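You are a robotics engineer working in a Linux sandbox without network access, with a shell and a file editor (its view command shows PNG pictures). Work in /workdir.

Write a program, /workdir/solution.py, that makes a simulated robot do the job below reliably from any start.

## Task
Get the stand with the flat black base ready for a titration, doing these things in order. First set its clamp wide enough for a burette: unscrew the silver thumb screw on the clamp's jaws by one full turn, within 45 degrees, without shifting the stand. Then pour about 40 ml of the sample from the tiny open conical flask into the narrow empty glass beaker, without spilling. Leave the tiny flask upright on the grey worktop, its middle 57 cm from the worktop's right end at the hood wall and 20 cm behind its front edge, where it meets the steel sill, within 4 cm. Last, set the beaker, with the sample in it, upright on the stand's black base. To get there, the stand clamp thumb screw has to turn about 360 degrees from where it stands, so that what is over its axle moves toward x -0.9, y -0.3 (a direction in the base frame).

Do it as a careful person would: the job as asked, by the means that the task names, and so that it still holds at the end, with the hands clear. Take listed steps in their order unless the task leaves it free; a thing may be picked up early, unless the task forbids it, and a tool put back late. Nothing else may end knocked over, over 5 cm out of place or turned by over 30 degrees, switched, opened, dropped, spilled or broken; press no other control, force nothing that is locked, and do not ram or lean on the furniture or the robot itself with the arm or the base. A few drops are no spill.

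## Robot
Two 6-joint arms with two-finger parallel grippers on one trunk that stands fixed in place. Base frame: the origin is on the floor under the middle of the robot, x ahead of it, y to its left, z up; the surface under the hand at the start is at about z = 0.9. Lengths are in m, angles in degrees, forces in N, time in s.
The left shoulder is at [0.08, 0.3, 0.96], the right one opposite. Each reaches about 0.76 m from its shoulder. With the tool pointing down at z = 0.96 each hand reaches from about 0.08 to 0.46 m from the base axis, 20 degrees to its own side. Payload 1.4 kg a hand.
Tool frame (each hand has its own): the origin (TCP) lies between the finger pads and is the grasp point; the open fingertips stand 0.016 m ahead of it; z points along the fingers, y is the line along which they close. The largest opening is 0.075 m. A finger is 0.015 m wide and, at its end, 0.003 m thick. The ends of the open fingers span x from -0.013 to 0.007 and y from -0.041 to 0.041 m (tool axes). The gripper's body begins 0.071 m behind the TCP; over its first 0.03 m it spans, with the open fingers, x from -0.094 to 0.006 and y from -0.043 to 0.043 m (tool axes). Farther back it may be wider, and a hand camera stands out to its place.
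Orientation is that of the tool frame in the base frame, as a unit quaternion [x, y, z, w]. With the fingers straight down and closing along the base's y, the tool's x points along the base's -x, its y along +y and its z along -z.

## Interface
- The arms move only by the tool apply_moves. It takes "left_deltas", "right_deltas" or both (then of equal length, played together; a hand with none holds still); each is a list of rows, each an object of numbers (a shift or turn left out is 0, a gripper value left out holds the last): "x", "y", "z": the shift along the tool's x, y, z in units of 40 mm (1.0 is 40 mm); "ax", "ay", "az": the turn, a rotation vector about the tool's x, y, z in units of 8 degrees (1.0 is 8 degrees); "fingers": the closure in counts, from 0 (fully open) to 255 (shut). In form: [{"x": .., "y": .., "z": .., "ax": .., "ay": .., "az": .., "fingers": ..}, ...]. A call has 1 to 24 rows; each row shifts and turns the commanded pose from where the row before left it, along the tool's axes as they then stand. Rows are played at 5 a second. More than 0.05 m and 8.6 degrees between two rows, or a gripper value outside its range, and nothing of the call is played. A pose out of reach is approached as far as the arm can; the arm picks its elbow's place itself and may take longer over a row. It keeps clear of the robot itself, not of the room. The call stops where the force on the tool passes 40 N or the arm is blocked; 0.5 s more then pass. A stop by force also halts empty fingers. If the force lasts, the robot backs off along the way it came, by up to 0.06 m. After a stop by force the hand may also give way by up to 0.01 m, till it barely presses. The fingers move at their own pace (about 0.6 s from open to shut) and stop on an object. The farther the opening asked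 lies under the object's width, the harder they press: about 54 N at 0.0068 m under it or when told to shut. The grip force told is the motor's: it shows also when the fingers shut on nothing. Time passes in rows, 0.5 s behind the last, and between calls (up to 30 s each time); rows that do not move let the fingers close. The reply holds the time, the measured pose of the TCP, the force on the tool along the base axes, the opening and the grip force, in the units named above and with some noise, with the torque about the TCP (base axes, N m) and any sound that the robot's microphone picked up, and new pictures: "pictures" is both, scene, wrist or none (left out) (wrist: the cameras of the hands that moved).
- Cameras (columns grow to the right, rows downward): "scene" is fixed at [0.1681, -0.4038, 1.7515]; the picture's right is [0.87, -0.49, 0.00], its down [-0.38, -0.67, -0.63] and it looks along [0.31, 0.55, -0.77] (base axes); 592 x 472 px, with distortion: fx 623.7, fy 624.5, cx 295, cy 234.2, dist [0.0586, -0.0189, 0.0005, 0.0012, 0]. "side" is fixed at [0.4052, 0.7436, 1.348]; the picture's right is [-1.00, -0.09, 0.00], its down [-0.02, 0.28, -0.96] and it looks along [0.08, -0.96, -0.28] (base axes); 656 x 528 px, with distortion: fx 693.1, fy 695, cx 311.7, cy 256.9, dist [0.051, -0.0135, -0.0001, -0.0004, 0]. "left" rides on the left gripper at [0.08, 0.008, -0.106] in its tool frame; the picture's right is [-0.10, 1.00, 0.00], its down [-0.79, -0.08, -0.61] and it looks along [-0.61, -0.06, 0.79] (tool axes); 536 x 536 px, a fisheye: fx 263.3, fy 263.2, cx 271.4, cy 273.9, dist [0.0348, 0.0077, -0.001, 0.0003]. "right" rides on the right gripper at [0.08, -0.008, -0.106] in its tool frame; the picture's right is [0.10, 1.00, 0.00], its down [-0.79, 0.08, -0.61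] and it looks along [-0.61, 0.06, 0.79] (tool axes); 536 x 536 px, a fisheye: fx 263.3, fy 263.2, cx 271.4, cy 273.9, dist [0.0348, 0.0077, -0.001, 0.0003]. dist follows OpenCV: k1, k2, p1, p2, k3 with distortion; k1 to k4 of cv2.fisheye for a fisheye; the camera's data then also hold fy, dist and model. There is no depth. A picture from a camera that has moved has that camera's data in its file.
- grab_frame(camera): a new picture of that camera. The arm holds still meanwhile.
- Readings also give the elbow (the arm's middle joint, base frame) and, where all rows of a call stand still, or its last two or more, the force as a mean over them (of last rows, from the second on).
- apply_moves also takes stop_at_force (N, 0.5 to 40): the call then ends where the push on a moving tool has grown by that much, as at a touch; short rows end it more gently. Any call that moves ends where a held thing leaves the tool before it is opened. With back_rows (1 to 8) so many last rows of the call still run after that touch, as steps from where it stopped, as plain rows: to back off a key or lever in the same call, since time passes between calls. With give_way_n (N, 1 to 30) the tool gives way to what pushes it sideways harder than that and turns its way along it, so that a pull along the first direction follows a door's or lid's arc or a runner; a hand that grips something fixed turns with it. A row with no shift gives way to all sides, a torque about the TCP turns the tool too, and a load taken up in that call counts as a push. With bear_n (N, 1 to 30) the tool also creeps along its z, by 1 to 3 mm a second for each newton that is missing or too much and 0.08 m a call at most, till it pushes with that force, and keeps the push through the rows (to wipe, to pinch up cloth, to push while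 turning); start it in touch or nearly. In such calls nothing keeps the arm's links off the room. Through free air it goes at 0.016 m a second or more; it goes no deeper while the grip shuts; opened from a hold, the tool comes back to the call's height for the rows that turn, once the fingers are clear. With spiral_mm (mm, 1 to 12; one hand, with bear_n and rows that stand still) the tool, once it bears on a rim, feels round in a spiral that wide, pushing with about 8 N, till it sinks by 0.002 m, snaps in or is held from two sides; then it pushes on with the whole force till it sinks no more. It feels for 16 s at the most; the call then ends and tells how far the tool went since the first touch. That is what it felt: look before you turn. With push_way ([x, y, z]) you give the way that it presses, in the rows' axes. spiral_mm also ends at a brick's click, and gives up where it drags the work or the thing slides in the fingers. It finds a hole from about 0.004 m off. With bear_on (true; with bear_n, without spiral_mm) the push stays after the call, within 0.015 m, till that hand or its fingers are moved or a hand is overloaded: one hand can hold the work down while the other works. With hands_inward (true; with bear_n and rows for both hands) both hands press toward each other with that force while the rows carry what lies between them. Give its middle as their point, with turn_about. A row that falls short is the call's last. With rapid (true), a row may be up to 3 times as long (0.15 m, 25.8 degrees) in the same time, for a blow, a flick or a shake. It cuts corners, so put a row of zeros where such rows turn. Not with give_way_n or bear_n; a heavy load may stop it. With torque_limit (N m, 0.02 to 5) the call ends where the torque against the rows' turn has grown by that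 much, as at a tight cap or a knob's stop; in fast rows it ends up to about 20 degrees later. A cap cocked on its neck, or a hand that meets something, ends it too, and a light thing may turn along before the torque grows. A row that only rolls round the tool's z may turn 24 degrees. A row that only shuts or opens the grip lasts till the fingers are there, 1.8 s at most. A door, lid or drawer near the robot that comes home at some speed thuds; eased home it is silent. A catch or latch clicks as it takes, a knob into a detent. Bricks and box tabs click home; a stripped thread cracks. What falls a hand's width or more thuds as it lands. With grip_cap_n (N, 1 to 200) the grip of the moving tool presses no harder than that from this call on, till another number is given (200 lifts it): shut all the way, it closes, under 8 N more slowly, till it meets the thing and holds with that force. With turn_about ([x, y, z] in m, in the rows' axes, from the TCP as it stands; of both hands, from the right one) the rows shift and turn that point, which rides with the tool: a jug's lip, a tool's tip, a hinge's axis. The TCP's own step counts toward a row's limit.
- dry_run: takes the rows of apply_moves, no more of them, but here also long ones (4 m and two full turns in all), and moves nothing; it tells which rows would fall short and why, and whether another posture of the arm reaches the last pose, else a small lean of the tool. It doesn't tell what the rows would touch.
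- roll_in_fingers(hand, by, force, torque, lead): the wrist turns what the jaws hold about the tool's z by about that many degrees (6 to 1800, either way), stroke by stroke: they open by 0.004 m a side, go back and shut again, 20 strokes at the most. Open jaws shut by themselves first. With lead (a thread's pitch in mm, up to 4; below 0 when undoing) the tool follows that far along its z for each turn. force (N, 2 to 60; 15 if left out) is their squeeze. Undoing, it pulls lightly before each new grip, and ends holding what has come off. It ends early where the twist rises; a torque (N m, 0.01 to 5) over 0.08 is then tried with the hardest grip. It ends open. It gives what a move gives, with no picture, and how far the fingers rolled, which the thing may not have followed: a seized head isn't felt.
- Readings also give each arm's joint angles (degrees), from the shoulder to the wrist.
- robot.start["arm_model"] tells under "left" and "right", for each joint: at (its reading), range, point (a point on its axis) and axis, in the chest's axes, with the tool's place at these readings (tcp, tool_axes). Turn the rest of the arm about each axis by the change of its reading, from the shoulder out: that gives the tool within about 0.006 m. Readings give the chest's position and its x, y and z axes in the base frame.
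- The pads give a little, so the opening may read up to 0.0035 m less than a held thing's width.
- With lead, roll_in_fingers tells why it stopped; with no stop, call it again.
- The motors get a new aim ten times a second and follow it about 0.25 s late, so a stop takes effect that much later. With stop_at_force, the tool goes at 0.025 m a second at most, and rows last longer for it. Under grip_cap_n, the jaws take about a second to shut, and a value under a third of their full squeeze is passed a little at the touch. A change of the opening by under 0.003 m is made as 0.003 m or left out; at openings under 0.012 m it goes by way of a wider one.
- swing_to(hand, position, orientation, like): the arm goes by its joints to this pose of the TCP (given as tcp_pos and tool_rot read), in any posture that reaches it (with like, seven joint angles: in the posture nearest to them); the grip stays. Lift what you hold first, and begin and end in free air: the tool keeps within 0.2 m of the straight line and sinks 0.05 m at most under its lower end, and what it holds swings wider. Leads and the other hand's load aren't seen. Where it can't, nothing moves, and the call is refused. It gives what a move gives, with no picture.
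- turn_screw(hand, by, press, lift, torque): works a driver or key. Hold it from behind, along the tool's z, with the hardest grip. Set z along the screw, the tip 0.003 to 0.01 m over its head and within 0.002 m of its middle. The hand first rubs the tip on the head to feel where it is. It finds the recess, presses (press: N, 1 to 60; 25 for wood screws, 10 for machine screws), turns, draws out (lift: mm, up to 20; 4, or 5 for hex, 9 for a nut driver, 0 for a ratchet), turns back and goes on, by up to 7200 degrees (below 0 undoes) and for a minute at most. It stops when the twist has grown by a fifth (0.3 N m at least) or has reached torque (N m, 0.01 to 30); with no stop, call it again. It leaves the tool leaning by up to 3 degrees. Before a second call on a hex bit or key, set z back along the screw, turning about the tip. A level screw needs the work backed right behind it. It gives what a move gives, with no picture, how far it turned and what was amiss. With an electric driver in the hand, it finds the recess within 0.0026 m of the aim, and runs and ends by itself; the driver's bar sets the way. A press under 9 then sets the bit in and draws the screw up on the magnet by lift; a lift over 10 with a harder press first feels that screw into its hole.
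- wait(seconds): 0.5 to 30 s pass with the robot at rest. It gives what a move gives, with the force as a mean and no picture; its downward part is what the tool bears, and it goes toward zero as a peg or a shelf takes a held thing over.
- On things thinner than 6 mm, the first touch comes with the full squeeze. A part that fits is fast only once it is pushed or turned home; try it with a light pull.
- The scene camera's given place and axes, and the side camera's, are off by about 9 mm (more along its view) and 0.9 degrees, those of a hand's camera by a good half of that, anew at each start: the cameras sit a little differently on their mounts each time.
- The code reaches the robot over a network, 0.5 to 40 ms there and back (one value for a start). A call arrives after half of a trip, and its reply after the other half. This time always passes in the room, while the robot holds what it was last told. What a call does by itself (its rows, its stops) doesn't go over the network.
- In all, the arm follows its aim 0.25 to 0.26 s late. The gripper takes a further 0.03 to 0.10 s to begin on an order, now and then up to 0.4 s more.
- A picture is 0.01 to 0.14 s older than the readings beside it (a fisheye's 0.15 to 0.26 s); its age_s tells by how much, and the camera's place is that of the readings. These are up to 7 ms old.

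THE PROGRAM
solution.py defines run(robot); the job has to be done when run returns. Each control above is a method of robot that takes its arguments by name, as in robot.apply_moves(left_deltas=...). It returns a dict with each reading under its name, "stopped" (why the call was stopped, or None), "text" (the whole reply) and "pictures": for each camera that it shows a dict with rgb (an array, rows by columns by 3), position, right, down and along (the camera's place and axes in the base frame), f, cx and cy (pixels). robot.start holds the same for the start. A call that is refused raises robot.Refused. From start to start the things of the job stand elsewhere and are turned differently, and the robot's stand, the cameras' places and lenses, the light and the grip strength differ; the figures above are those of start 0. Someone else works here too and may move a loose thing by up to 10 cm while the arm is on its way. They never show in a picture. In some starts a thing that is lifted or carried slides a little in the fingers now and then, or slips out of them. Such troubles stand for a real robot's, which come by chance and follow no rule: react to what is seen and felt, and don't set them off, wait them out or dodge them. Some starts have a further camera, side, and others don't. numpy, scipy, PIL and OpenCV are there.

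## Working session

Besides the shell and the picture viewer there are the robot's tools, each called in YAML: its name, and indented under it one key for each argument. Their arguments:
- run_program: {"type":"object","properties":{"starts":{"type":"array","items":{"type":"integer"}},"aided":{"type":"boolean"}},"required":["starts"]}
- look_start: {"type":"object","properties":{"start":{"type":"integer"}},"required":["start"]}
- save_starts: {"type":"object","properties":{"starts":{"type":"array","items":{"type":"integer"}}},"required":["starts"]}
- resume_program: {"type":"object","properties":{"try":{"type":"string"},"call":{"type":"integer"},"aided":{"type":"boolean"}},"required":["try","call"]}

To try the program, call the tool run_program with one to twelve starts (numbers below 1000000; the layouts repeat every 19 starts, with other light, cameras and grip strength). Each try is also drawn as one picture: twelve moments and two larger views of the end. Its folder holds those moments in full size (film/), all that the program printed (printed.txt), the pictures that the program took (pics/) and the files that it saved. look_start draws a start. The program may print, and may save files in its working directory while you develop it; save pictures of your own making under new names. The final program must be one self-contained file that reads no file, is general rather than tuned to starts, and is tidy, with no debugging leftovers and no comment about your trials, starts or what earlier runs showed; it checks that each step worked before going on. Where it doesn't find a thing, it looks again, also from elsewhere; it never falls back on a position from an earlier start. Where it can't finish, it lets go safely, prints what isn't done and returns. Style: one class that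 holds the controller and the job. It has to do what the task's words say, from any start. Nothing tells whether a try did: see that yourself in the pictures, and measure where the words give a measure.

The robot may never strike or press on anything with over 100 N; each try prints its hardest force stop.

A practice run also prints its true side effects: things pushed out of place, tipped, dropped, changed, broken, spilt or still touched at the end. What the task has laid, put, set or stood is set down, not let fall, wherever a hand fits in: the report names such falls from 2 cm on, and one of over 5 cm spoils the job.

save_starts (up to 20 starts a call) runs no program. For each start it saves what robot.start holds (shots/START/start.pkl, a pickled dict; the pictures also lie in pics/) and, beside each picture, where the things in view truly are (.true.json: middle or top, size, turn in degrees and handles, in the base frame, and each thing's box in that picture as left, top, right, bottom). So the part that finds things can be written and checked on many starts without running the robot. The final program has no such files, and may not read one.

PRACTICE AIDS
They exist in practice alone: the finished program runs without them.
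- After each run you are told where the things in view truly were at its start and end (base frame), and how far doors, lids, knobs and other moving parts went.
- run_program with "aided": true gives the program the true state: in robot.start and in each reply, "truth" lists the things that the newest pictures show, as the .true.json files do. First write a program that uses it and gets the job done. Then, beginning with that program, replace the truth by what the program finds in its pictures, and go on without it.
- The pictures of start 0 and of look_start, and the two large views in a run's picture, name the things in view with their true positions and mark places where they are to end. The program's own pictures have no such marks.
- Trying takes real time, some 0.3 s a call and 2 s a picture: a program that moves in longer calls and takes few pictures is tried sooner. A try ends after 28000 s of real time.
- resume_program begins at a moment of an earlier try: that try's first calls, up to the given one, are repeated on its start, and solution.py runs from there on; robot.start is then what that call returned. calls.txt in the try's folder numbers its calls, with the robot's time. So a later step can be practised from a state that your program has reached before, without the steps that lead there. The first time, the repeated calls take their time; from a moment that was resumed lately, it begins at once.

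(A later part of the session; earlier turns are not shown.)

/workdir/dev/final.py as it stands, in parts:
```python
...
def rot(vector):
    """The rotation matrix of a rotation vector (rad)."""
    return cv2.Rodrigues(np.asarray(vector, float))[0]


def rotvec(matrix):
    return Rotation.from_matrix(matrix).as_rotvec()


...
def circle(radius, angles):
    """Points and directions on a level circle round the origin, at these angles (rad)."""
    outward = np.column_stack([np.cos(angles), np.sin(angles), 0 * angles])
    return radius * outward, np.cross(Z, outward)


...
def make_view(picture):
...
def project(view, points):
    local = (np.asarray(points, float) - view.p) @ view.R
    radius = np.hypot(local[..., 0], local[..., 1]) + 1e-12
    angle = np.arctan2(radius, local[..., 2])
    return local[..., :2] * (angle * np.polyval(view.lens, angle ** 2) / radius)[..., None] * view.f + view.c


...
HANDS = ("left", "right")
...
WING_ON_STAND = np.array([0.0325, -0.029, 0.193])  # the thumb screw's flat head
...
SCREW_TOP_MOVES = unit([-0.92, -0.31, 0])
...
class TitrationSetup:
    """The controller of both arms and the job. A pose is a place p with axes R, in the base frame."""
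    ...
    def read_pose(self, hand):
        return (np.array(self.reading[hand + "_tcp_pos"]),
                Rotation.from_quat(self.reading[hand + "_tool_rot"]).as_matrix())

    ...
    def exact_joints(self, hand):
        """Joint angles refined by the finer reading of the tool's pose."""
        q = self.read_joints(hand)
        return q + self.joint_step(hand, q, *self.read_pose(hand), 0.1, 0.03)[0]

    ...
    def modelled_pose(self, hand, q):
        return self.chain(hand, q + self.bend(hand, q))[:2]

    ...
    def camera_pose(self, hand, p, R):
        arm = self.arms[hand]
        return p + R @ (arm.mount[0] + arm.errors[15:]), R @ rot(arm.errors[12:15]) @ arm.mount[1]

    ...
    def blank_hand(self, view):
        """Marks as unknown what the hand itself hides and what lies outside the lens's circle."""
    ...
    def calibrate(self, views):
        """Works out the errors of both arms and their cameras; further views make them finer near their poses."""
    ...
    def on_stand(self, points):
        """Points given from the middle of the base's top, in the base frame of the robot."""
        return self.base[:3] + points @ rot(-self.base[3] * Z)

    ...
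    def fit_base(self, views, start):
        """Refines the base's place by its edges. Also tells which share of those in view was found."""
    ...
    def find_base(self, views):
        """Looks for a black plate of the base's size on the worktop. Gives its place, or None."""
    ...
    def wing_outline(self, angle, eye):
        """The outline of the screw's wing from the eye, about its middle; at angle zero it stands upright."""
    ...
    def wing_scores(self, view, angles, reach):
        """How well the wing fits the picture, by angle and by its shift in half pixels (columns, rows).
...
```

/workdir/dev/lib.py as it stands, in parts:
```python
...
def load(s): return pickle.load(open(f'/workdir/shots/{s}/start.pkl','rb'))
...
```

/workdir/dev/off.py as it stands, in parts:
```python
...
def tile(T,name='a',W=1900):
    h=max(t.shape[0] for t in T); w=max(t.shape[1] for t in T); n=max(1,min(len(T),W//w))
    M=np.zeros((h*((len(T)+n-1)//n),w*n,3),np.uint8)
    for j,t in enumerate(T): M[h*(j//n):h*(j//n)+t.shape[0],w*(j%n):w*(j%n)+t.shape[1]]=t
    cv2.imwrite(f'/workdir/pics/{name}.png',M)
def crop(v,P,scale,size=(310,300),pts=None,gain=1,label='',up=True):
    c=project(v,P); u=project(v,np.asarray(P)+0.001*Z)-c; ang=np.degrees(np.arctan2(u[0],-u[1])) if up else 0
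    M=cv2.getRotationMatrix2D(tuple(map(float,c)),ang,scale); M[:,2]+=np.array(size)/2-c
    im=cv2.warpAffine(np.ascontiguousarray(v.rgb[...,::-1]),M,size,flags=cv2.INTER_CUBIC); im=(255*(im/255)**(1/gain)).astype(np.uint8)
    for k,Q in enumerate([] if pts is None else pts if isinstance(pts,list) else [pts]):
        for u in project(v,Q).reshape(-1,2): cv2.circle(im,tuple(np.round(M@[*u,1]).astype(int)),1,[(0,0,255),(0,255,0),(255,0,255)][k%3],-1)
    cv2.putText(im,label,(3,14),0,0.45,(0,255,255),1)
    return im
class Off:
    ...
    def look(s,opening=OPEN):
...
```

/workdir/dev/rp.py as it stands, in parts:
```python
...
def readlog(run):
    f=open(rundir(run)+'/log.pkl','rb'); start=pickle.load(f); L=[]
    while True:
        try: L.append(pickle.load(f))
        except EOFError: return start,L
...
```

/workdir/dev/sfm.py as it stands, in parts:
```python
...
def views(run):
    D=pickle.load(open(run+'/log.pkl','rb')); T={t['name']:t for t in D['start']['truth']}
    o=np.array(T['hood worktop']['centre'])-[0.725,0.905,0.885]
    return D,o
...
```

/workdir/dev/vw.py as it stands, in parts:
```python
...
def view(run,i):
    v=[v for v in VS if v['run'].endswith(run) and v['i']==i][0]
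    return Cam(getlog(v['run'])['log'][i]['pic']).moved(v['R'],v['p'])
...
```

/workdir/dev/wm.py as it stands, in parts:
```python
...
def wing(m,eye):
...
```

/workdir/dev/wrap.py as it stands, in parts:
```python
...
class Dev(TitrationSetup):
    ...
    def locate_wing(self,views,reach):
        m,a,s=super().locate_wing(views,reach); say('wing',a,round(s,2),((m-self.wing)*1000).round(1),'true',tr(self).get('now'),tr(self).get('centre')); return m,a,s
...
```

View /workdir/pics/a.png

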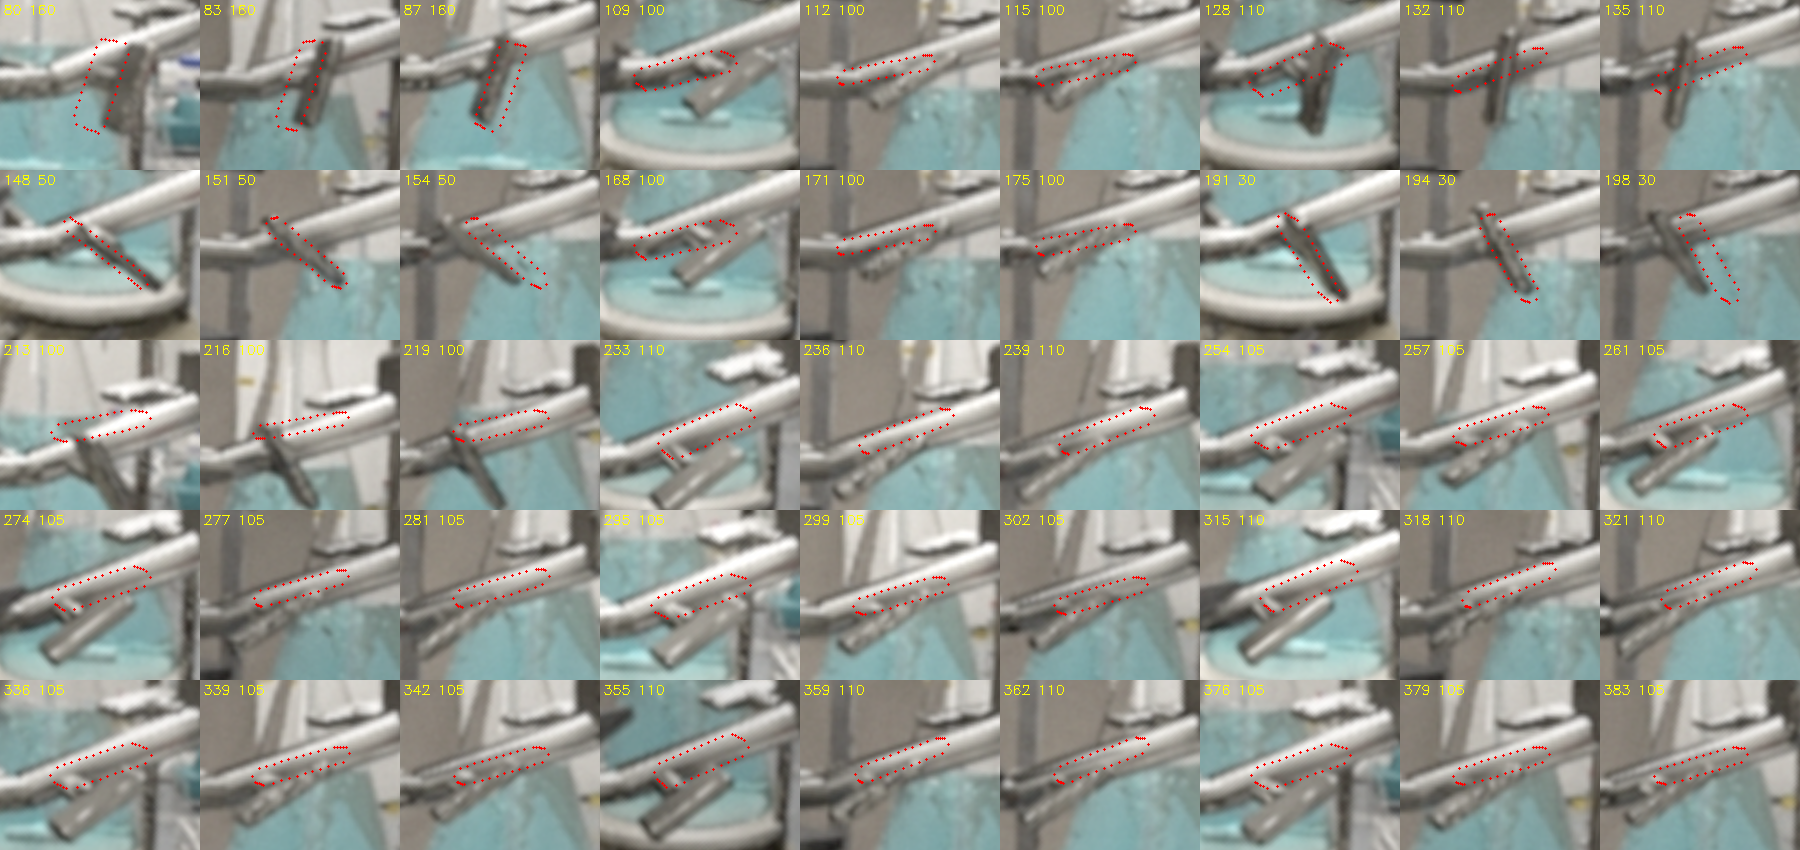

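```bash
cd /workdir/dev; export OMP_NUM_THREADS=1; cat > t90.py <<'EOF'
from off import *
import sys
st=sys.argv[1]; run=sys.argv[2]
o=Off(f'{run}_start{st}',pickle.load(open(f'/workdir/shots/{st}/start.pkl','rb'))); j=o.j
V=[o.look() for _ in range(16)]; j.calibrate(V); j.base=j.find_base(V); j.axle=rot(j.base[3]*Z)@np.cross(Z,SCREW_TOP_MOVES); j.wing=j.on_stand(WING_ON_STAND)
print('base',j.base, np.degrees(j.base[3]))
for h in HANDS: print(h,np.degrees(j.arms[h].errors[:15]).round(2),j.arms[h].errors[15:]*1000)
V=[o.look() for _ in range(6)]; P0=[(v.p.copy(),v.R.copy()) for v in V]; j.calibrate(V)
for h in HANDS: print(h,np.degrees(j.arms[h].errors[:15]).round(2),j.arms[h].errors[15:]*1000)
for v,(p,R) in zip(V,P0):
    pm,Rm=j.camera_pose('right',*j.modelled_pose('right',v.q))
    print(v.call,((v.p-p)*1000).round(1),np.degrees(rotvec(v.R@R.T)).round(2),'| vs model',((v.p-pm)*1000).round(1),np.degrees(rotvec(v.R@Rm.T)).round(2))
print('base refit',j.fit_base(j.views,j.base))
T=[]
for reach in (0.008,0.016):
    m,a,s=j.locate_wing(V,reach); print(reach,a,s,(m-j.wing)*1000,m)
    T+=[crop(v,j.wing,4,(310,300),m+j.wing_outline(a,v.p)[0],1.3,f'{v.call} {a}') for v in V]
tile(T)
EOF
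python3 t90.py 245 034
```

```text
base [ 0.5309 -0.0765  0.9125 -0.0294] -1.6866898657266096
left [ 0.91 -0.62  0.96 -4.03 -0.74  4.85  0.    0.05  0.05  0.53  0.56  0.55  0.11 -0.05 -0.09] [-8.0452  3.527  -2.9223]
right [-0.99 -0.05 -1.6   0.99  0.47 -1.71  0.    0.04  0.05  0.61  0.52  0.55 -0.37  0.07  0.28] [ 4.5277 -0.7238 -0.5724]
left [ 0.96 -0.68  1.51 -4.53 -0.68  4.83  0.    0.05  0.05  0.53  0.55  0.55  0.12 -0.06 -0.07] [-8.0435  3.5666 -2.9007]
right [-1.07 -0.22 -0.68  0.27  0.53 -1.48  0.    0.05  0.03  0.64  0.73  0.55 -0.5   0.05  0.08] [ 4.5262 -1.3371 -0.5365]
69 [ 1.4  0.7 -2.6] [-0.01  0.09 -0.04] | vs model [0.9 1.1 0.2] [ 0.04 -0.04  0.07]
73 [-1.6 -1.3 -3. ] [-0.16  0.27 -0.35] | vs model [-0.8 -0.4 -0.1] [-0.13  0.14 -0.25]
76 [-3.1 -2.4 -3. ] [-0.09  0.3  -0.2 ] | vs model [-0.8 -0.8 -0.7] [-0.05  0.14 -0.11]
80 [-2.3 -0.7 -1.9] [-0.23  0.37 -0.  ] | vs model [0.3 0.1 0.2] [-0.13  0.23  0.15]
83 [-1.  -1.1 -3. ] [-0.16  0.17 -0.19] | vs model [ 0.4 -0.2 -0.2] [-0.05  0.06 -0.1 ]
87 [ 1.1 -1.4 -2.6] [-0.1   0.03 -0.28] | vs model [ 0.5 -0.6  0.3] [ 0.02 -0.09 -0.22]
base refit (array([ 0.5312, -0.0761,  0.9113, -0.03  ]), np.float64(0.7942824566533309))
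0.008 160 0.4972286942601204 [ 1.5 -3.   1. ] [ 0.564  -0.1094  1.1065]
0.016 95 0.5175527092814445 [-11.5  -1.5   0.5] [ 0.551  -0.1079  1.106 ]
```

View /workdir/pics/a.png

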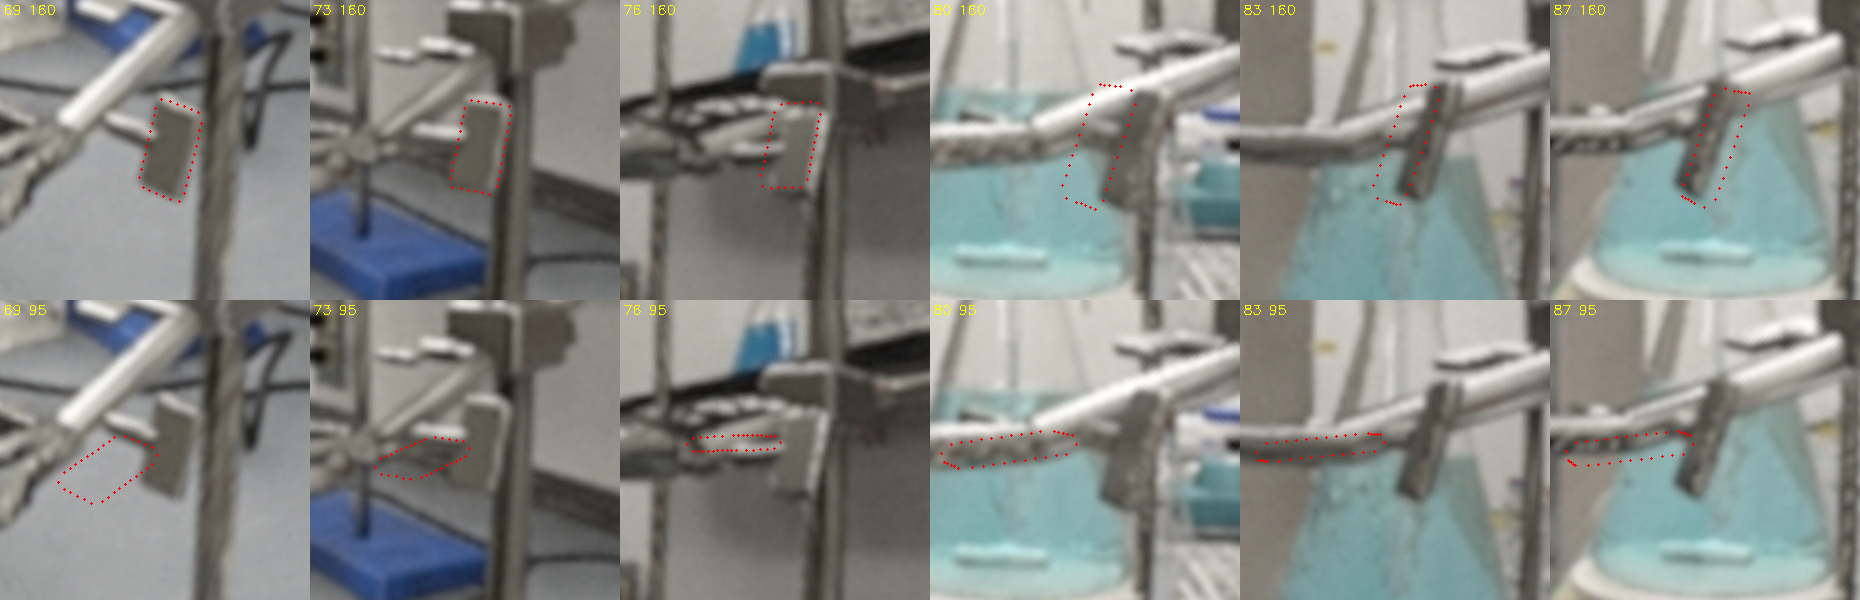

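```bash
cd /workdir/dev; export OMP_NUM_THREADS=1; cat rp.py; ls ../runs | tr '\n' ' '; echo; ls ../shots | tr '\n' ' '; echo; ls ../runs/*/log.pkl | wc -l; du -sh ../runs; df -h /workdir | tail -1
```

```text
import pickle,glob,sys,os,numpy as np
def rundir(run): return sorted(glob.glob(f'/workdir/runs/{run}*'))[0] if not os.path.isdir(f'/workdir/runs/{run}') else f'/workdir/runs/{run}'
def readlog(run):
    f=open(rundir(run)+'/log.pkl','rb'); start=pickle.load(f); L=[]
    while True:
        try: L.append(pickle.load(f))
        except EOFError: return start,L
class End(BaseException): pass
class Replay:
    class Refused(Exception): pass
    def __init__(s,run): s.start,s.L=readlog(run); s.n=0
    def __getattr__(s,name):
        if name.startswith('__'): raise AttributeError(name)
        def f(**kw):
            if s.n>=len(s.L) or s.L[s.n][0]!=name: raise End(f'call {s.n} {name}')
            s.n+=1; return s.L[s.n-1][2]
        return f
002_start0 003_start0 003_start13 003_start7 003_start9 004_start0 005_start0 005_start1 005_start13 005_start9 006_start0 007_start0 008_start0 008_start4 008_start5 008_start6 009_start4 009_start6 010_start4 010_start5 011_start4 011_start5 012_start4 012_start5 013_start5 014_start5 015_start0 016_start0 017_start17 017_start29 017_start33 017_start53 018_start17 018_start29 018_start33 018_start53 019_start101 019_start102 019_start103 019_start104 019_start105 019_start17 019_start33 019_start53 020_start106 020_start107 020_start108 020_start109 021_start106 022_start114 022_start115 022_start116 022_start118 022_start122 022_start125 023_start200 023_start201 023_start202 023_start203 023_start204 023_start205 024_start206 024_start207 024_start208 024_start209 024_start210 024_start211 024_start212 024_start213 024_start214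 024_start215 025_start207 026_start207 026_start216 027_start217 027_start218 027_start219 027_start220 027_start221 027_start222 027_start223 027_start224 027_start225 027_start226 027_start227 027_start228 029_start221 029_start223 029_start224 029_start225 030_start207 030_start211 030_start219 030_start220 030_start223 030_start225 031_start219 031_start225 031_start229 031_start230 031_start231 031_start232 032_start225 032_start229 032_start232 032_start233 032_start234 033_start235 033_start236 033_start237 033_start238 033_start239 033_start240 034_start241 034_start242 034_start243 034_start244 034_start245 034_start246 034_start247 034_start248 034_start249 034_start250 
0 1 10 11 12 13 14 15 16 17 18 2 221 223 224 225 245 247 249 3 4 5 6 7 8 9 
90
11G	../runs
/dev/vda        252G   14G   69G  17% /
```

```bash
cd /workdir/dev; export OMP_NUM_THREADS=1; cat > t91.py <<'EOF'
from off import *
import sys
st=sys.argv[1]; run=sys.argv[2]
o=Off(f'{run}_start{st}',pickle.load(open(f'/workdir/shots/{st}/start.pkl','rb'))); j=o.j
V=[o.look() for _ in range(16)]; j.calibrate(V); j.base=j.find_base(V); j.axle=rot(j.base[3]*Z)@np.cross(Z,SCREW_TOP_MOVES); j.wing=j.on_stand(WING_ON_STAND)
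V=[o.look() for _ in range(6)]; j.calibrate(V)
# per-view best shift at the known angle
C=[]
for v in V:
    S=j.wing_scores(v,[160,165],16).max(0); i=np.unravel_index(S.argmax(),S.shape); sh=np.array(i)/2-16
    C.append(project(v,j.wing)+sh); print(v.call,sh,S.max().round(2),np.linalg.norm(v.p-j.wing).round(3))
f=optimize.least_squares(lambda P:np.concatenate([project(v,P)-c for v,c in zip(V,C)]),j.wing)
print((f.x-j.wing)*1000,f.fun.reshape(-1,2).round(1))
# matches of the near views, by depth
T=[]
for k,v in enumerate(j.views):
    if k<16: continue
    im=np.ascontiguousarray(v.rgb[...,::-1]).copy(); D=[]
    for a,b,m in j.pairs:
        if k not in (a,b) or len(m)==0: continue
        A,B=j.views[a],j.views[b]; ra,rb=A.rays[m[:,0]]@A.R.T,B.rays[m[:,1]]@B.R.T; base=B.p-A.p; n=np.cross(ra,rb)
        miss=n@base/np.sqrt((np.cross(base,ra)**2+np.cross(base,rb)**2).sum(1)+0.05*base@base)
        da=(np.cross(base,rb)*n).sum(1)/(n*n).sum(1); db=(np.cross(base,ra)*n).sum(1)/(n*n).sum(1)
        d,r=(da,ra) if k==a else (db,rb)
        for dd,rr,mm in zip(d,r,miss):
            u=project(v,v.p+rr); D.append((dd,mm))
            cv2.circle(im,tuple(np.int32(u)),2,(0,0,255) if abs(mm)>0.005 else (0,255,0) if 0<dd<0.3 else (255,128,0),-1)
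    D=np.array(D); print(v.call,len(D),[(lo,int(((D[:,0]>lo)&(D[:,0]<hi)).sum()),round(float(np.median(np.abs(D[(D[:,0]>lo)&(D[:,0]<hi),1]))*263),2)) for lo,hi in ((0,.2),(.2,.35),(.35,.6),(.6,5)) if ((D[:,0]>lo)&(D[:,0]<hi)).any()])
    T.append(im)
tile(T,W=1700)
EOF
python3 t91.py 245 034
```

```text
69 [-0.5 -2.5] 0.7 0.208
73 [-0.5 -3.5] 0.62 0.213
76 [ 0.5 -6.5] 0.58 0.215
80 [ 7.5 -9.5] 0.56 0.157
83 [-2.5 -8.5] 0.59 0.161
87 [-2.  1.] 0.72 0.16
[ 3.763  -1.8578  0.6634] [[-2.1 -2.3]
 [-0.9 -1.5]
 [-0.4  1.4]
 [-3.8  3.8]
 [ 1.   2.3]
 [-3.  -4.9]]
69 1817 [(0, 115, 1.8), (0.2, 137, 1.88), (0.35, 794, 0.63), (0.6, 589, 0.92)]
73 2137 [(0, 109, 1.82), (0.2, 177, 1.21), (0.35, 932, 0.6), (0.6, 736, 0.63)]
76 1791 [(0, 93, 1.95), (0.2, 228, 1.15), (0.35, 658, 0.75), (0.6, 624, 1.08)]
80 1448 [(0, 92, 1.71), (0.2, 161, 1.31), (0.35, 559, 0.87), (0.6, 471, 0.83)]
83 1244 [(0, 130, 1.74), (0.2, 187, 1.97), (0.35, 371, 1.13), (0.6, 428, 1.04)]
87 935 [(0, 73, 1.77), (0.2, 118, 2.31), (0.35, 319, 2.0), (0.6, 293, 1.62)]
```

View /workdir/pics/a.png

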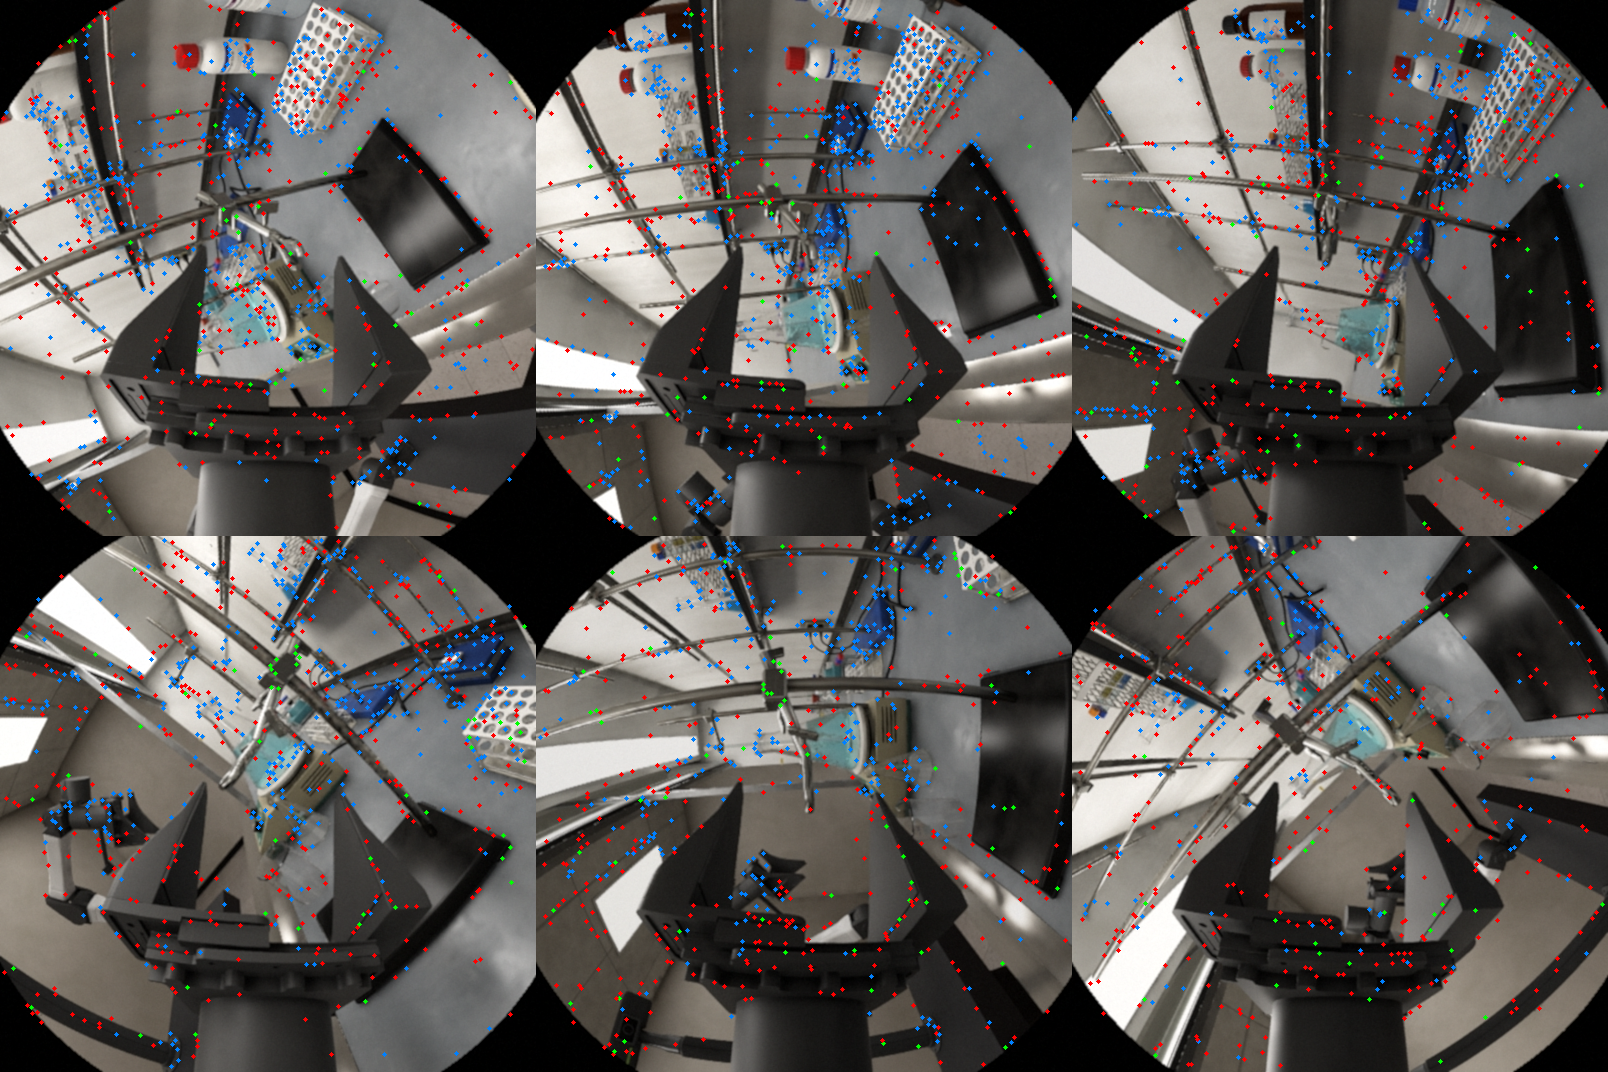

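```bash
cd /workdir/dev; cp final.py v23/final34.py; (cat final.py; cat wrap.py; cat <<'EOF'
MOST_STROKES = 6
EOF
) > ../solution.py; tail -3 ../solution.py
```

```text
def run(robot):
    Dev(Rec(robot)).work()
MOST_STROKES = 6
```

run_program:
  starts: [245]
  aided: true

```text
start 245: the program ran to its end; ended at 378 s after 222 calls; force stops 0; side effects: none; picture: runs/036_start245/film.png
truly, at the start (base frame, m): stand clamp thumb screw middle [0.557, -0.092, 1.11], turned to 0.0 degrees (shut 0.0, open 720.0); tiny conical flask middle [0.5, 0.162, 0.953], turned 173.0 degrees; narrow beaker middle [0.442, 0.062, 0.941], turned -109.0 degrees; hood worktop middle [0.725, 0.905, 0.885], turned -90.0 degrees; retort stand base top [0.517, -0.087, 0.919], turned -90.0 degrees; pliers middle [0.471, -0.341, 0.907], turned 173.0 degrees; spare hose middle [0.427, -0.26, 0.892]; pliers handle middle [0.457, -0.368, 0.907], turned to -0.0 degrees (shut 0.0, open 24.0); funnel adaptor middle [0.58, -0.329, 1.059], turned -90.0 degrees; filter flask middle [0.58, -0.321, 0.975], turned -90.0 degrees; funnel clamp middle [0.58, -0.366, 1.09], turned -90.0 degrees; white wipe middle [0.492, -0.436, 0.901], its own corners [[0.436, -0.409, 0.901], [0.439, -0.409, 0.902], [0.548, -0.412, 0.902], [0.545, -0.412, 0.901]], 55% lying open; filter funnel middle [0.58, -0.322, 1.167], turned -62.0 degrees; pump plug middle [0.291, -0.505, 0.985], turned -117.0 degrees; heat knob middle [0.429, 0.335, 0.966], turned to 0.0 degrees (shut 0.0, open 270.0); spout cap middle [0.615, -0.414, 1.032], turned -172.0 degrees
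truly, at the end (base frame, m): stand clamp thumb screw middle [0.556, -0.092, 1.11], turned to 321.9 degrees (shut 0.0, open 720.0); tiny conical flask middle [0.5, 0.162, 0.953], turned 173.0 degrees; narrow beaker middle [0.442, 0.062, 0.941], turned -109.0 degrees; hood worktop middle [0.725, 0.905, 0.885], turned -90.0 degrees; retort stand base top [0.517, -0.087, 0.919], turned -90.0 degrees; cold water valve middle [0.28, -0.501, 1.135], turned to 180.0 degrees (shut 0.0, open 180.0); air valve middle [0.28, -0.501, 1.209], turned to -0.0 degrees (shut 0.0, open 180.0); heat knob middle [0.429, 0.335, 0.966], turned to 0.0 degrees (shut 0.0, open 270.0); pump plug middle [0.291, -0.505, 0.985], turned -117.0 degrees; stir knob middle [0.429, 0.24, 0.966], turned to 90.0 degrees (shut 0.0, open 270.0); nitrogen valve middle [0.28, -0.501, 1.279], turned to -0.0 degrees (shut 0.0, open 180.0); spare hose middle [0.427, -0.26, 0.892]; pliers middle [0.471, -0.341, 0.907], turned 173.0 degrees; pliers handle middle [0.457, -0.368, 0.907], turned to -0.0 degrees (shut 0.0, open 24.0); large flask middle [0.548, 0.29, 1.101], turned -104.0 degrees; thermometer middle [0.548, 0.286, 1.166], turned -135.0 degrees
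truly, parts that move: stand clamp thumb screw turns from 0 (shut) to 720 (open) degrees: 0 at the start, 0 to 321.9 on the way, 321.9 at the end; pliers handle turns from 0 (shut) to 24 (open) degrees: -0 at the start, -0 to -0 on the way, -0 at the end; heat knob turns from 0 (shut) to 270 (open) degrees: 0 at the start, 0 to 0 on the way, 0 at the end; air valve turns from 0 (shut) to 180 (open) degrees: -0 at the start, -0 to -0 on the way, -0 at the end; stir knob turns from 0 (shut) to 270 (open) degrees: 90 at the start, 90 to 90 on the way, 90 at the end; cold water valve turns from 0 (shut) to 180 (open) degrees: 180 at the start, 180 to 180 on the way, 180 at the end; stand clamp jaw turns from 0 (shut) to 55 (open) degrees: 0.1 at the start, 0.1 to 0.1 on the way, 0.1 at the end; hotplate power switch turns from -11 (shut) to 11 (open) degrees: 11 at the start, 11 to 11 on the way, 11 at the end
Not done: pouring the sample, placing the flask, placing the beaker.
```

```bash
cd /workdir/dev; cp final.py ../solution.py; grep -v '^      ' ../runs/035_start245/dbg.txt | cut -c1-200 | head -60
```

```text
grep: ../runs/035_start245/dbg.txt: No such file or directory
```

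```bash
cd /workdir/dev; grep -v '^      ' ../runs/036_start245/dbg.txt | cut -c1-200 | head -60; for d in ../runs/*/log.pkl; do echo -n "$(basename $(dirname $d)) "; done
```

```text
stroke namespace(angles=(41, np.int64(92), np.int64(122)), rises=(54, np.int64(94), np.int64(101)))
wing 160 0.55 [ 2.5 -1.5 -0.5] true 0.0 [0.557, -0.092, 1.11]
stroke namespace(angles=(41, np.int64(92), np.int64(122)), rises=(54, np.int64(94), np.int64(101)))
STROKE angle 160 wanted 360.0 call 73
   miss [ 2.3  1.4 -0.4] [-0.2 -0.   0.1]
   grip 0.0 0.0186 10.3
   follow 28 False stopped in row 19 (right hand): the held thing left the tool; the commanded pose is now the measured one 0.003 [0.7, -0.2, -0.2] [ 3.3  3.1 -1.3]
   gone [ 61.  119.1]
wing 95 0.63 [1.5 0.  1.5] true 117.0 [0.556, -0.092, 1.11]
STROKE angle 275 wanted 245.0 call 90
   miss [-1.2  0.   0.7] [-0.2 -0.3 -0.1]
   grip 0.0 0.0051 12.1
   follow 15 True None 0.007 [-4.4, -0.4, -0.2] [ 0.7  1.  -0.9]
   gone [ 0. 27.]
wing 110 0.5 [-3.   0.5  2.5] true 141.9 [0.556, -0.092, 1.11]
STROKE angle 290 wanted 230.0 call 107
   miss [ 0.4 -0.1  0.7] [-0.1 -0.3 -0.2]
   grip 0.0 0.0059 13.1
   follow 11 True None 0.0073 [-4.2, 0.4, 1.2] [ 1.6  1.1 -0.8]
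   gone [ 0.  11.8]
wing 100 0.5 [-3.  0.  3.] true 140.9 [0.556, -0.092, 1.11]
wing 120 0.64 [ 0.   0.  -1.5] true 140.9 [0.556, -0.092, 1.11]
stroke namespace(angles=(41, np.int64(92), np.int64(122)), rises=(54, np.int64(94), np.int64(101)))
STROKE angle 300 wanted 220.0 call 145
   miss [-0.6 -1.3 -0.2] [ 0.2  0.1 -0.8]
   grip 0.0175 0.0213 12.4
   follow 20 True None 0.0213 [0.5, 1.0, 3.3] [ 3.4 -0.7 -0.9]
   gone [ 6. 53.]
wing 170 0.58 [ 0.5 -1.   0. ] true 188.8 [0.556, -0.092, 1.11]
STROKE angle 350 wanted 170.0 call 162
   miss [-1.2 -1.3 -0.9] [ 0.1  0.1 -0.8]
   grip 0.0 0.0043 12.8
   follow 28 True None 0.0054 [-4.2, 0.0, 1.2] [ 4.4  1.3 -1. ]
   gone [ 51. 132.]
wing 105 0.51 [-2.  0.  3.] true 321.1 [0.556, -0.092, 1.11]
STROKE angle 465 wanted 55.0 call 180
   miss [-0.1  1.6  0.3] [ 0.2 -0.5 -0.3]
   grip 0.0 0.0051 12.0
   follow 12 True None 0.007 [-4.0, 0.4, 0.2] [ 2.2  0.7 -0.4]
   gone [ 0. 17.]
wing 100 0.55 [-2.5 -0.5  3. ] true 321.9 [0.556, -0.092, 1.11]
wing 120 0.64 [ 0.  -0.5 -0.5] true 321.9 [0.556, -0.092, 1.11]
stroke namespace(angles=(41, np.int64(92), np.int64(122)), rises=(54, np.int64(94), np.int64(101)))
002_start0 003_start0 003_start13 003_start7 003_start9 004_start0 005_start0 005_start1 005_start13 005_start9 006_start0 007_start0 008_start0 008_start4 008_start5 008_start6 009_start4 009_start6 010_start4 010_start5 011_start4 011_start5 012_start4 012_start5 013_start5 014_start5 015_start0 016_start0 017_start17 017_start29 017_start33 017_start53 018_start17 018_start29 018_start33 018_start53 019_start101 019_start102 019_start103 019_start104 019_start105 019_start17 019_start33 019_start53 020_start106 020_start107 020_start108 020_start109 022_start114 022_start115 022_start116 022_start118 022_start122 022_start125 023_start200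 023_start201 023_start202 023_start203 023_start204 023_start205 025_start207 026_start207 026_start216 029_start221 029_start223 029_start224 029_start225 030_start207 030_start211 030_start219 030_start220 030_start223 030_start225 031_start219 031_start225 031_start229 031_start230 031_start231 031_start232 032_start225 032_start229 032_start232 032_start233 032_start234 033_start235 033_start236 033_start237 033_start238 033_start239 033_start240 036_start245 
```

```bash
cd /workdir/dev; export OMP_NUM_THREADS=1; cat > cache.py <<'EOF'
# Collect, for each logged run, the hand views with the true screw angle where known.
from off import *
import sys
def views_of(run):
    start,L=rp.readlog(run); j=TitrationSetup(NS(start=start)); V=[]
    for n,(name,kw,r) in enumerate(L):
        j.reading.update(r)
        if name=='grab_frame' and kw['camera'] in HANDS:
            hand=kw['camera']; view=make_view(r['pictures'][hand]); p,R=j.read_pose(hand)
            view.hand,view.q,view.opening=hand,j.exact_joints(hand),j.reading[hand+'_grip_width']
            view.mount=R.T@(view.p-p),R.T@view.R; view.call=n+1; view.true=None
            for t in r.get('truth') or []:
                if t['name']=='stand clamp thumb screw': view.true=t.get('now')
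            V.append(view)
    return start,V
def resid(j,k):
    D=[]
    for a,b,m in j.pairs:
        if k not in (a,b) or len(m)==0: continue
        A,B=j.views[a],j.views[b]; ra,rb=A.rays[m[:,0]]@A.R.T,B.rays[m[:,1]]@B.R.T; base=B.p-A.p; n=np.cross(ra,rb)
        D.append(n@base/np.sqrt((np.cross(base,ra)**2+np.cross(base,rb)**2).sum(1)+0.05*base@base))
    return np.abs(np.concatenate(D))*263
if __name__=='__main__':
  for run in sys.argv[1:]:
    start,V=views_of(run); j=TitrationSetup(NS(start=start)); j.calibrate(V[:16]); j.base=j.find_base(V[:16])
    W=V[16:22]
    for v in W: v.p,v.R=j.camera_pose('right',*j.modelled_pose('right',v.q))
    j.calibrate(W)
    print(run,'base',j.base.round(4),'mount',np.degrees(j.arms['right'].errors[12:15]).round(2),(j.arms['right'].errors[15:]*1000).round(1))
    print('   med',[round(float(np.median(resid(j,k))),1) for k in range(8,22)])
    print('   n<1',[int((resid(j,k)<1).sum()) for k in range(8,22)],flush=True)
EOF
(python3 cache.py 036_start245 033_start235 033_start236 033_start237 > /tmp/a.txt &  python3 cache.py 033_start238 033_start239 033_start240 030_start207 > /tmp/b.txt; wait); cat /tmp/a.txt /tmp/b.txt
```

```text
036_start245 base [ 0.5288 -0.0747  0.9138 -0.0269] mount [-0.53  0.02  0.03] [ 4.  -1.5 -0.3]
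   med [0.7, 0.5, 0.8, 0.7, 0.6, 0.9, 0.6, 0.5, 0.9, 0.8, 1.0, 1.1, 1.2, 1.8]
   n<1 [1129, 1940, 1189, 1448, 1311, 1091, 1528, 1698, 950, 1175, 891, 718, 562, 322]
033_start235 base [ 0.5161 -0.0586  0.9109  0.0122] mount [ 0.13  0.16 -0.17] [-0.5  3.3  2.5]
   med [0.7, 0.5, 0.8, 0.6, 0.6, 1.0, 0.6, 0.6, 1.0, 0.8, 1.1, 1.3, 1.7, 1.7]
   n<1 [871, 1503, 1023, 1196, 1092, 865, 1212, 1309, 750, 960, 708, 400, 270, 238]
033_start236 base [ 0.5352 -0.1546  0.9102  0.018 ] mount [-0.54  0.12 -0.21] [-5.6  2.9 11.3]
   med [0.8, 0.6, 1.0, 0.7, 0.7, 0.9, 0.7, 0.6, 1.2, 0.9, 1.2, 1.4, 1.8, 1.8]
   n<1 [1049, 1820, 1020, 1232, 1339, 1100, 1290, 1649, 740, 921, 697, 444, 314, 324]
033_start237 base [ 0.5777 -0.0129  0.9063  0.0005] mount [-0.4  -0.17  0.16] [ 3.5 -3.6 -8.7]
   med [0.7, 0.6, 0.7, 0.6, 0.6, 0.9, 0.5, 0.5, 0.9, 0.7, 0.9, 1.1, 1.4, 1.8]
   n<1 [887, 1433, 1119, 1360, 1075, 916, 1301, 1320, 727, 974, 774, 524, 375, 245]
033_start238 base [ 0.5752 -0.1258  0.914  -0.0189] mount [-0.36 -0.04 -0.01] [-7.4 -3.   7.6]
   med [0.7, 0.6, 1.0, 0.7, 0.6, 0.9, 0.6, 0.6, 1.2, 1.0, 1.3, 1.7, 1.9, 1.9]
   n<1 [737, 1253, 749, 894, 863, 816, 960, 1109, 515, 670, 510, 282, 218, 199]
033_start239 base [ 0.5742 -0.088   0.9121 -0.0458] mount [ 0.29 -0.07 -0.17] [ 0.5 -4.9 -7. ]
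   med [0.8, 0.6, 0.8, 0.6, 0.7, 1.0, 0.6, 0.5, 1.1, 0.8, 1.1, 1.1, 1.0, 1.1]
   n<1 [837, 1338, 997, 1202, 1090, 823, 1254, 1231, 618, 888, 658, 650, 583, 529]
033_start240 base [ 0.5251 -0.1564  0.9066  0.0189] mount [-0.03 -0.07  0.1 ] [-3.4 -4.5  3.9]
   med [0.9, 0.6, 1.0, 0.7, 0.6, 1.0, 0.7, 0.5, 1.2, 0.9, 1.2, 0.9, 1.4, 1.2]
   n<1 [807, 1522, 784, 1034, 1125, 840, 1024, 1427, 625, 817, 636, 752, 430, 481]
030_start207 base [ 0.5299 -0.0748  0.9145 -0.0215] mount [-0.42  0.19 -0.24] [ 0.9  2.1 -1.2]
   med [0.8, 0.7, 1.0, 0.7, 0.7, 1.1, 0.8, 0.6, 1.2, 1.0, 1.2, 1.3, 1.7, 1.8]
   n<1 [816, 1347, 880, 1121, 1002, 859, 1034, 1306, 694, 914, 676, 467, 372, 277]
```

```bash
cd /workdir/dev; export OMP_NUM_THREADS=1; mkdir -p wc; cat > mk.py <<'EOF'
# cache calibrated right-hand views near the screw for logged runs (small crops only)
from cache import *
def build(run):
    start,V=views_of(run); j=TitrationSetup(NS(start=start)); j.calibrate(V[:16]); j.base=j.find_base(V[:16])
    j.axle=rot(j.base[3]*Z)@np.cross(Z,SCREW_TOP_MOVES); j.wing=j.on_stand(WING_ON_STAND); expected=j.wing.copy()
    W=[v for v in V[16:] if v.hand=='right']; G=[]; i=0
    while i+3<=len(W):
        far=np.linalg.norm(j.modelled_pose('right',W[i].q)[0]-j.wing)>0.06 and W[i].opening>0.07
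        g=W[i:i+(6 if far else 3)]; i+=len(g)
        for v in g: v.p,v.R=j.camera_pose('right',*j.modelled_pose('right',v.q)); j.blank_hand(v)
        if far and len(j.views)<30: j.calibrate(g)
        for v in g: v.model=j.camera_pose('right',*j.modelled_pose('right',v.q)); v.tool=j.modelled_pose('right',v.q)
        G.append(g)
    for g in G:
        for v in g:
            for k in ('looks','rays'): v.__dict__.pop(k,None)
    pickle.dump(NS(run=run,start=start,base=j.base,groups=G,errors={h:j.arms[h].errors for h in HANDS},mount={h:j.arms[h].mount for h in HANDS}),open(f'wc/{run}.pkl','wb'))
    print(run,[len(g) for g in G],flush=True)
if __name__=='__main__':
  for run in sys.argv[1:]:
    try: build(run)
    except Exception as e: print(run,'ERR',repr(e))
EOF
R=$(ls -d ../runs/0{29,30,31,32,33,36}_*/log.pkl | xargs -n1 dirname | xargs -n1 basename); echo $R | xargs -n 3 -P 2 python3 mk.py
```

```text
029_start221 [6, 3, 3, 3, 3]
029_start225 [6, 3, 6, 3, 3, 3, 3]
029_start223 [6, 3, 3, 3, 3]
030_start207 [6, 3, 3, 3, 3, 6]
029_start224 [6, 3, 3, 3, 3]
030_start211 [6, 3, 3, 3, 3]
030_start219 [6, 3, 6, 3, 3, 3, 3, 6, 3, 3, 3]
030_start225 [6, 3, 3]
030_start220 [6, 3, 3, 3, 3, 6, 3]
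031_start219 [6, 3, 3, 6, 3, 6, 3, 3, 3]
030_start223 [6, 3, 3, 3, 3, 3, 6, 3, 3]
031_start225 [6, 3, 3, 3, 6, 3, 3]
031_start229 [6, 3, 3, 6, 3, 3]
031_start230 [6, 3, 3, 3, 3]
031_start232 [6, 3, 3, 6, 3, 6, 3, 6, 3, 6, 3, 3, 3, 6]
031_start231 [6, 3, 3, 6, 3, 3, 3, 3]
032_start225 [6, 3, 3, 3, 6, 3, 3]
032_start229 [6, 3, 3, 3, 3]
033_start235 [6, 3, 3, 3, 3]
032_start232 [6, 3, 3, 6, 3, 3, 3, 3, 6, 3, 3]
033_start236 [6, 3, 3, 3, 3, 3]
032_start233 [6, 3, 3, 3, 6, 3, 3, 3, 6, 3, 3, 6, 3, 6, 3]
033_start237 [6, 3, 3, 3, 3]
033_start238 [6, 3, 6, 3, 3, 3, 3, 3]
032_start234 [6, 3, 3, 6, 3, 3, 3, 3, 6, 3]
033_start239 [6, 3, 3, 3, 3]
033_start240 [6, 3, 3, 3, 3, 3]
036_start245 [6, 3, 3, 3, 6, 3, 3, 3, 6]
```

```bash
cd /workdir/dev; export OMP_NUM_THREADS=1; cat > w0.py <<'EOF'
from off import *
def load(run):
    c=pickle.load(open(f'/workdir/dev/wc/{run}.pkl','rb')); j=TitrationSetup(NS(start=c.start)); j.base=c.base
    for h in HANDS: j.arms[h].errors=c.errors[h]; j.arms[h].mount=c.mount[h]
    j.axle=rot(j.base[3]*Z)@np.cross(Z,SCREW_TOP_MOVES); j.wing=j.on_stand(WING_ON_STAND); j.calibrated=True
    return c,j
RUNS=sorted(os.path.basename(f)[:-4] for f in glob.glob('/workdir/dev/wc/*.pkl'))
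EOF
cat > t92.py <<'EOF'
from w0 import *
T=[]
for run in ('033_start239',):
    c,j=load(run); V=c.groups[0]; m,a,s=j.locate_wing(V,0.008); print(run,a,s,(m-j.wing)*1000); j.wing=m
    t=np.cross(j.axle,Z)
    print(t, j.axle)
    for v in V:
        T.append(crop(v,j.wing+0.005*t,3,(620,420),[m+j.wing_outline(a,v.p)[0], m-0.015*j.axle+np.outer(np.arange(-6,8)*0.01,t)],1.3,f'{v.call} {a}'))
tile(T)
EOF
python3 t92.py
```

```text
033_start239 160 0.6340838837623597 [-1.5  0.   0. ]
[-0.9613 -0.2756  0.    ] [ 0.2756 -0.9613  0.    ]
```

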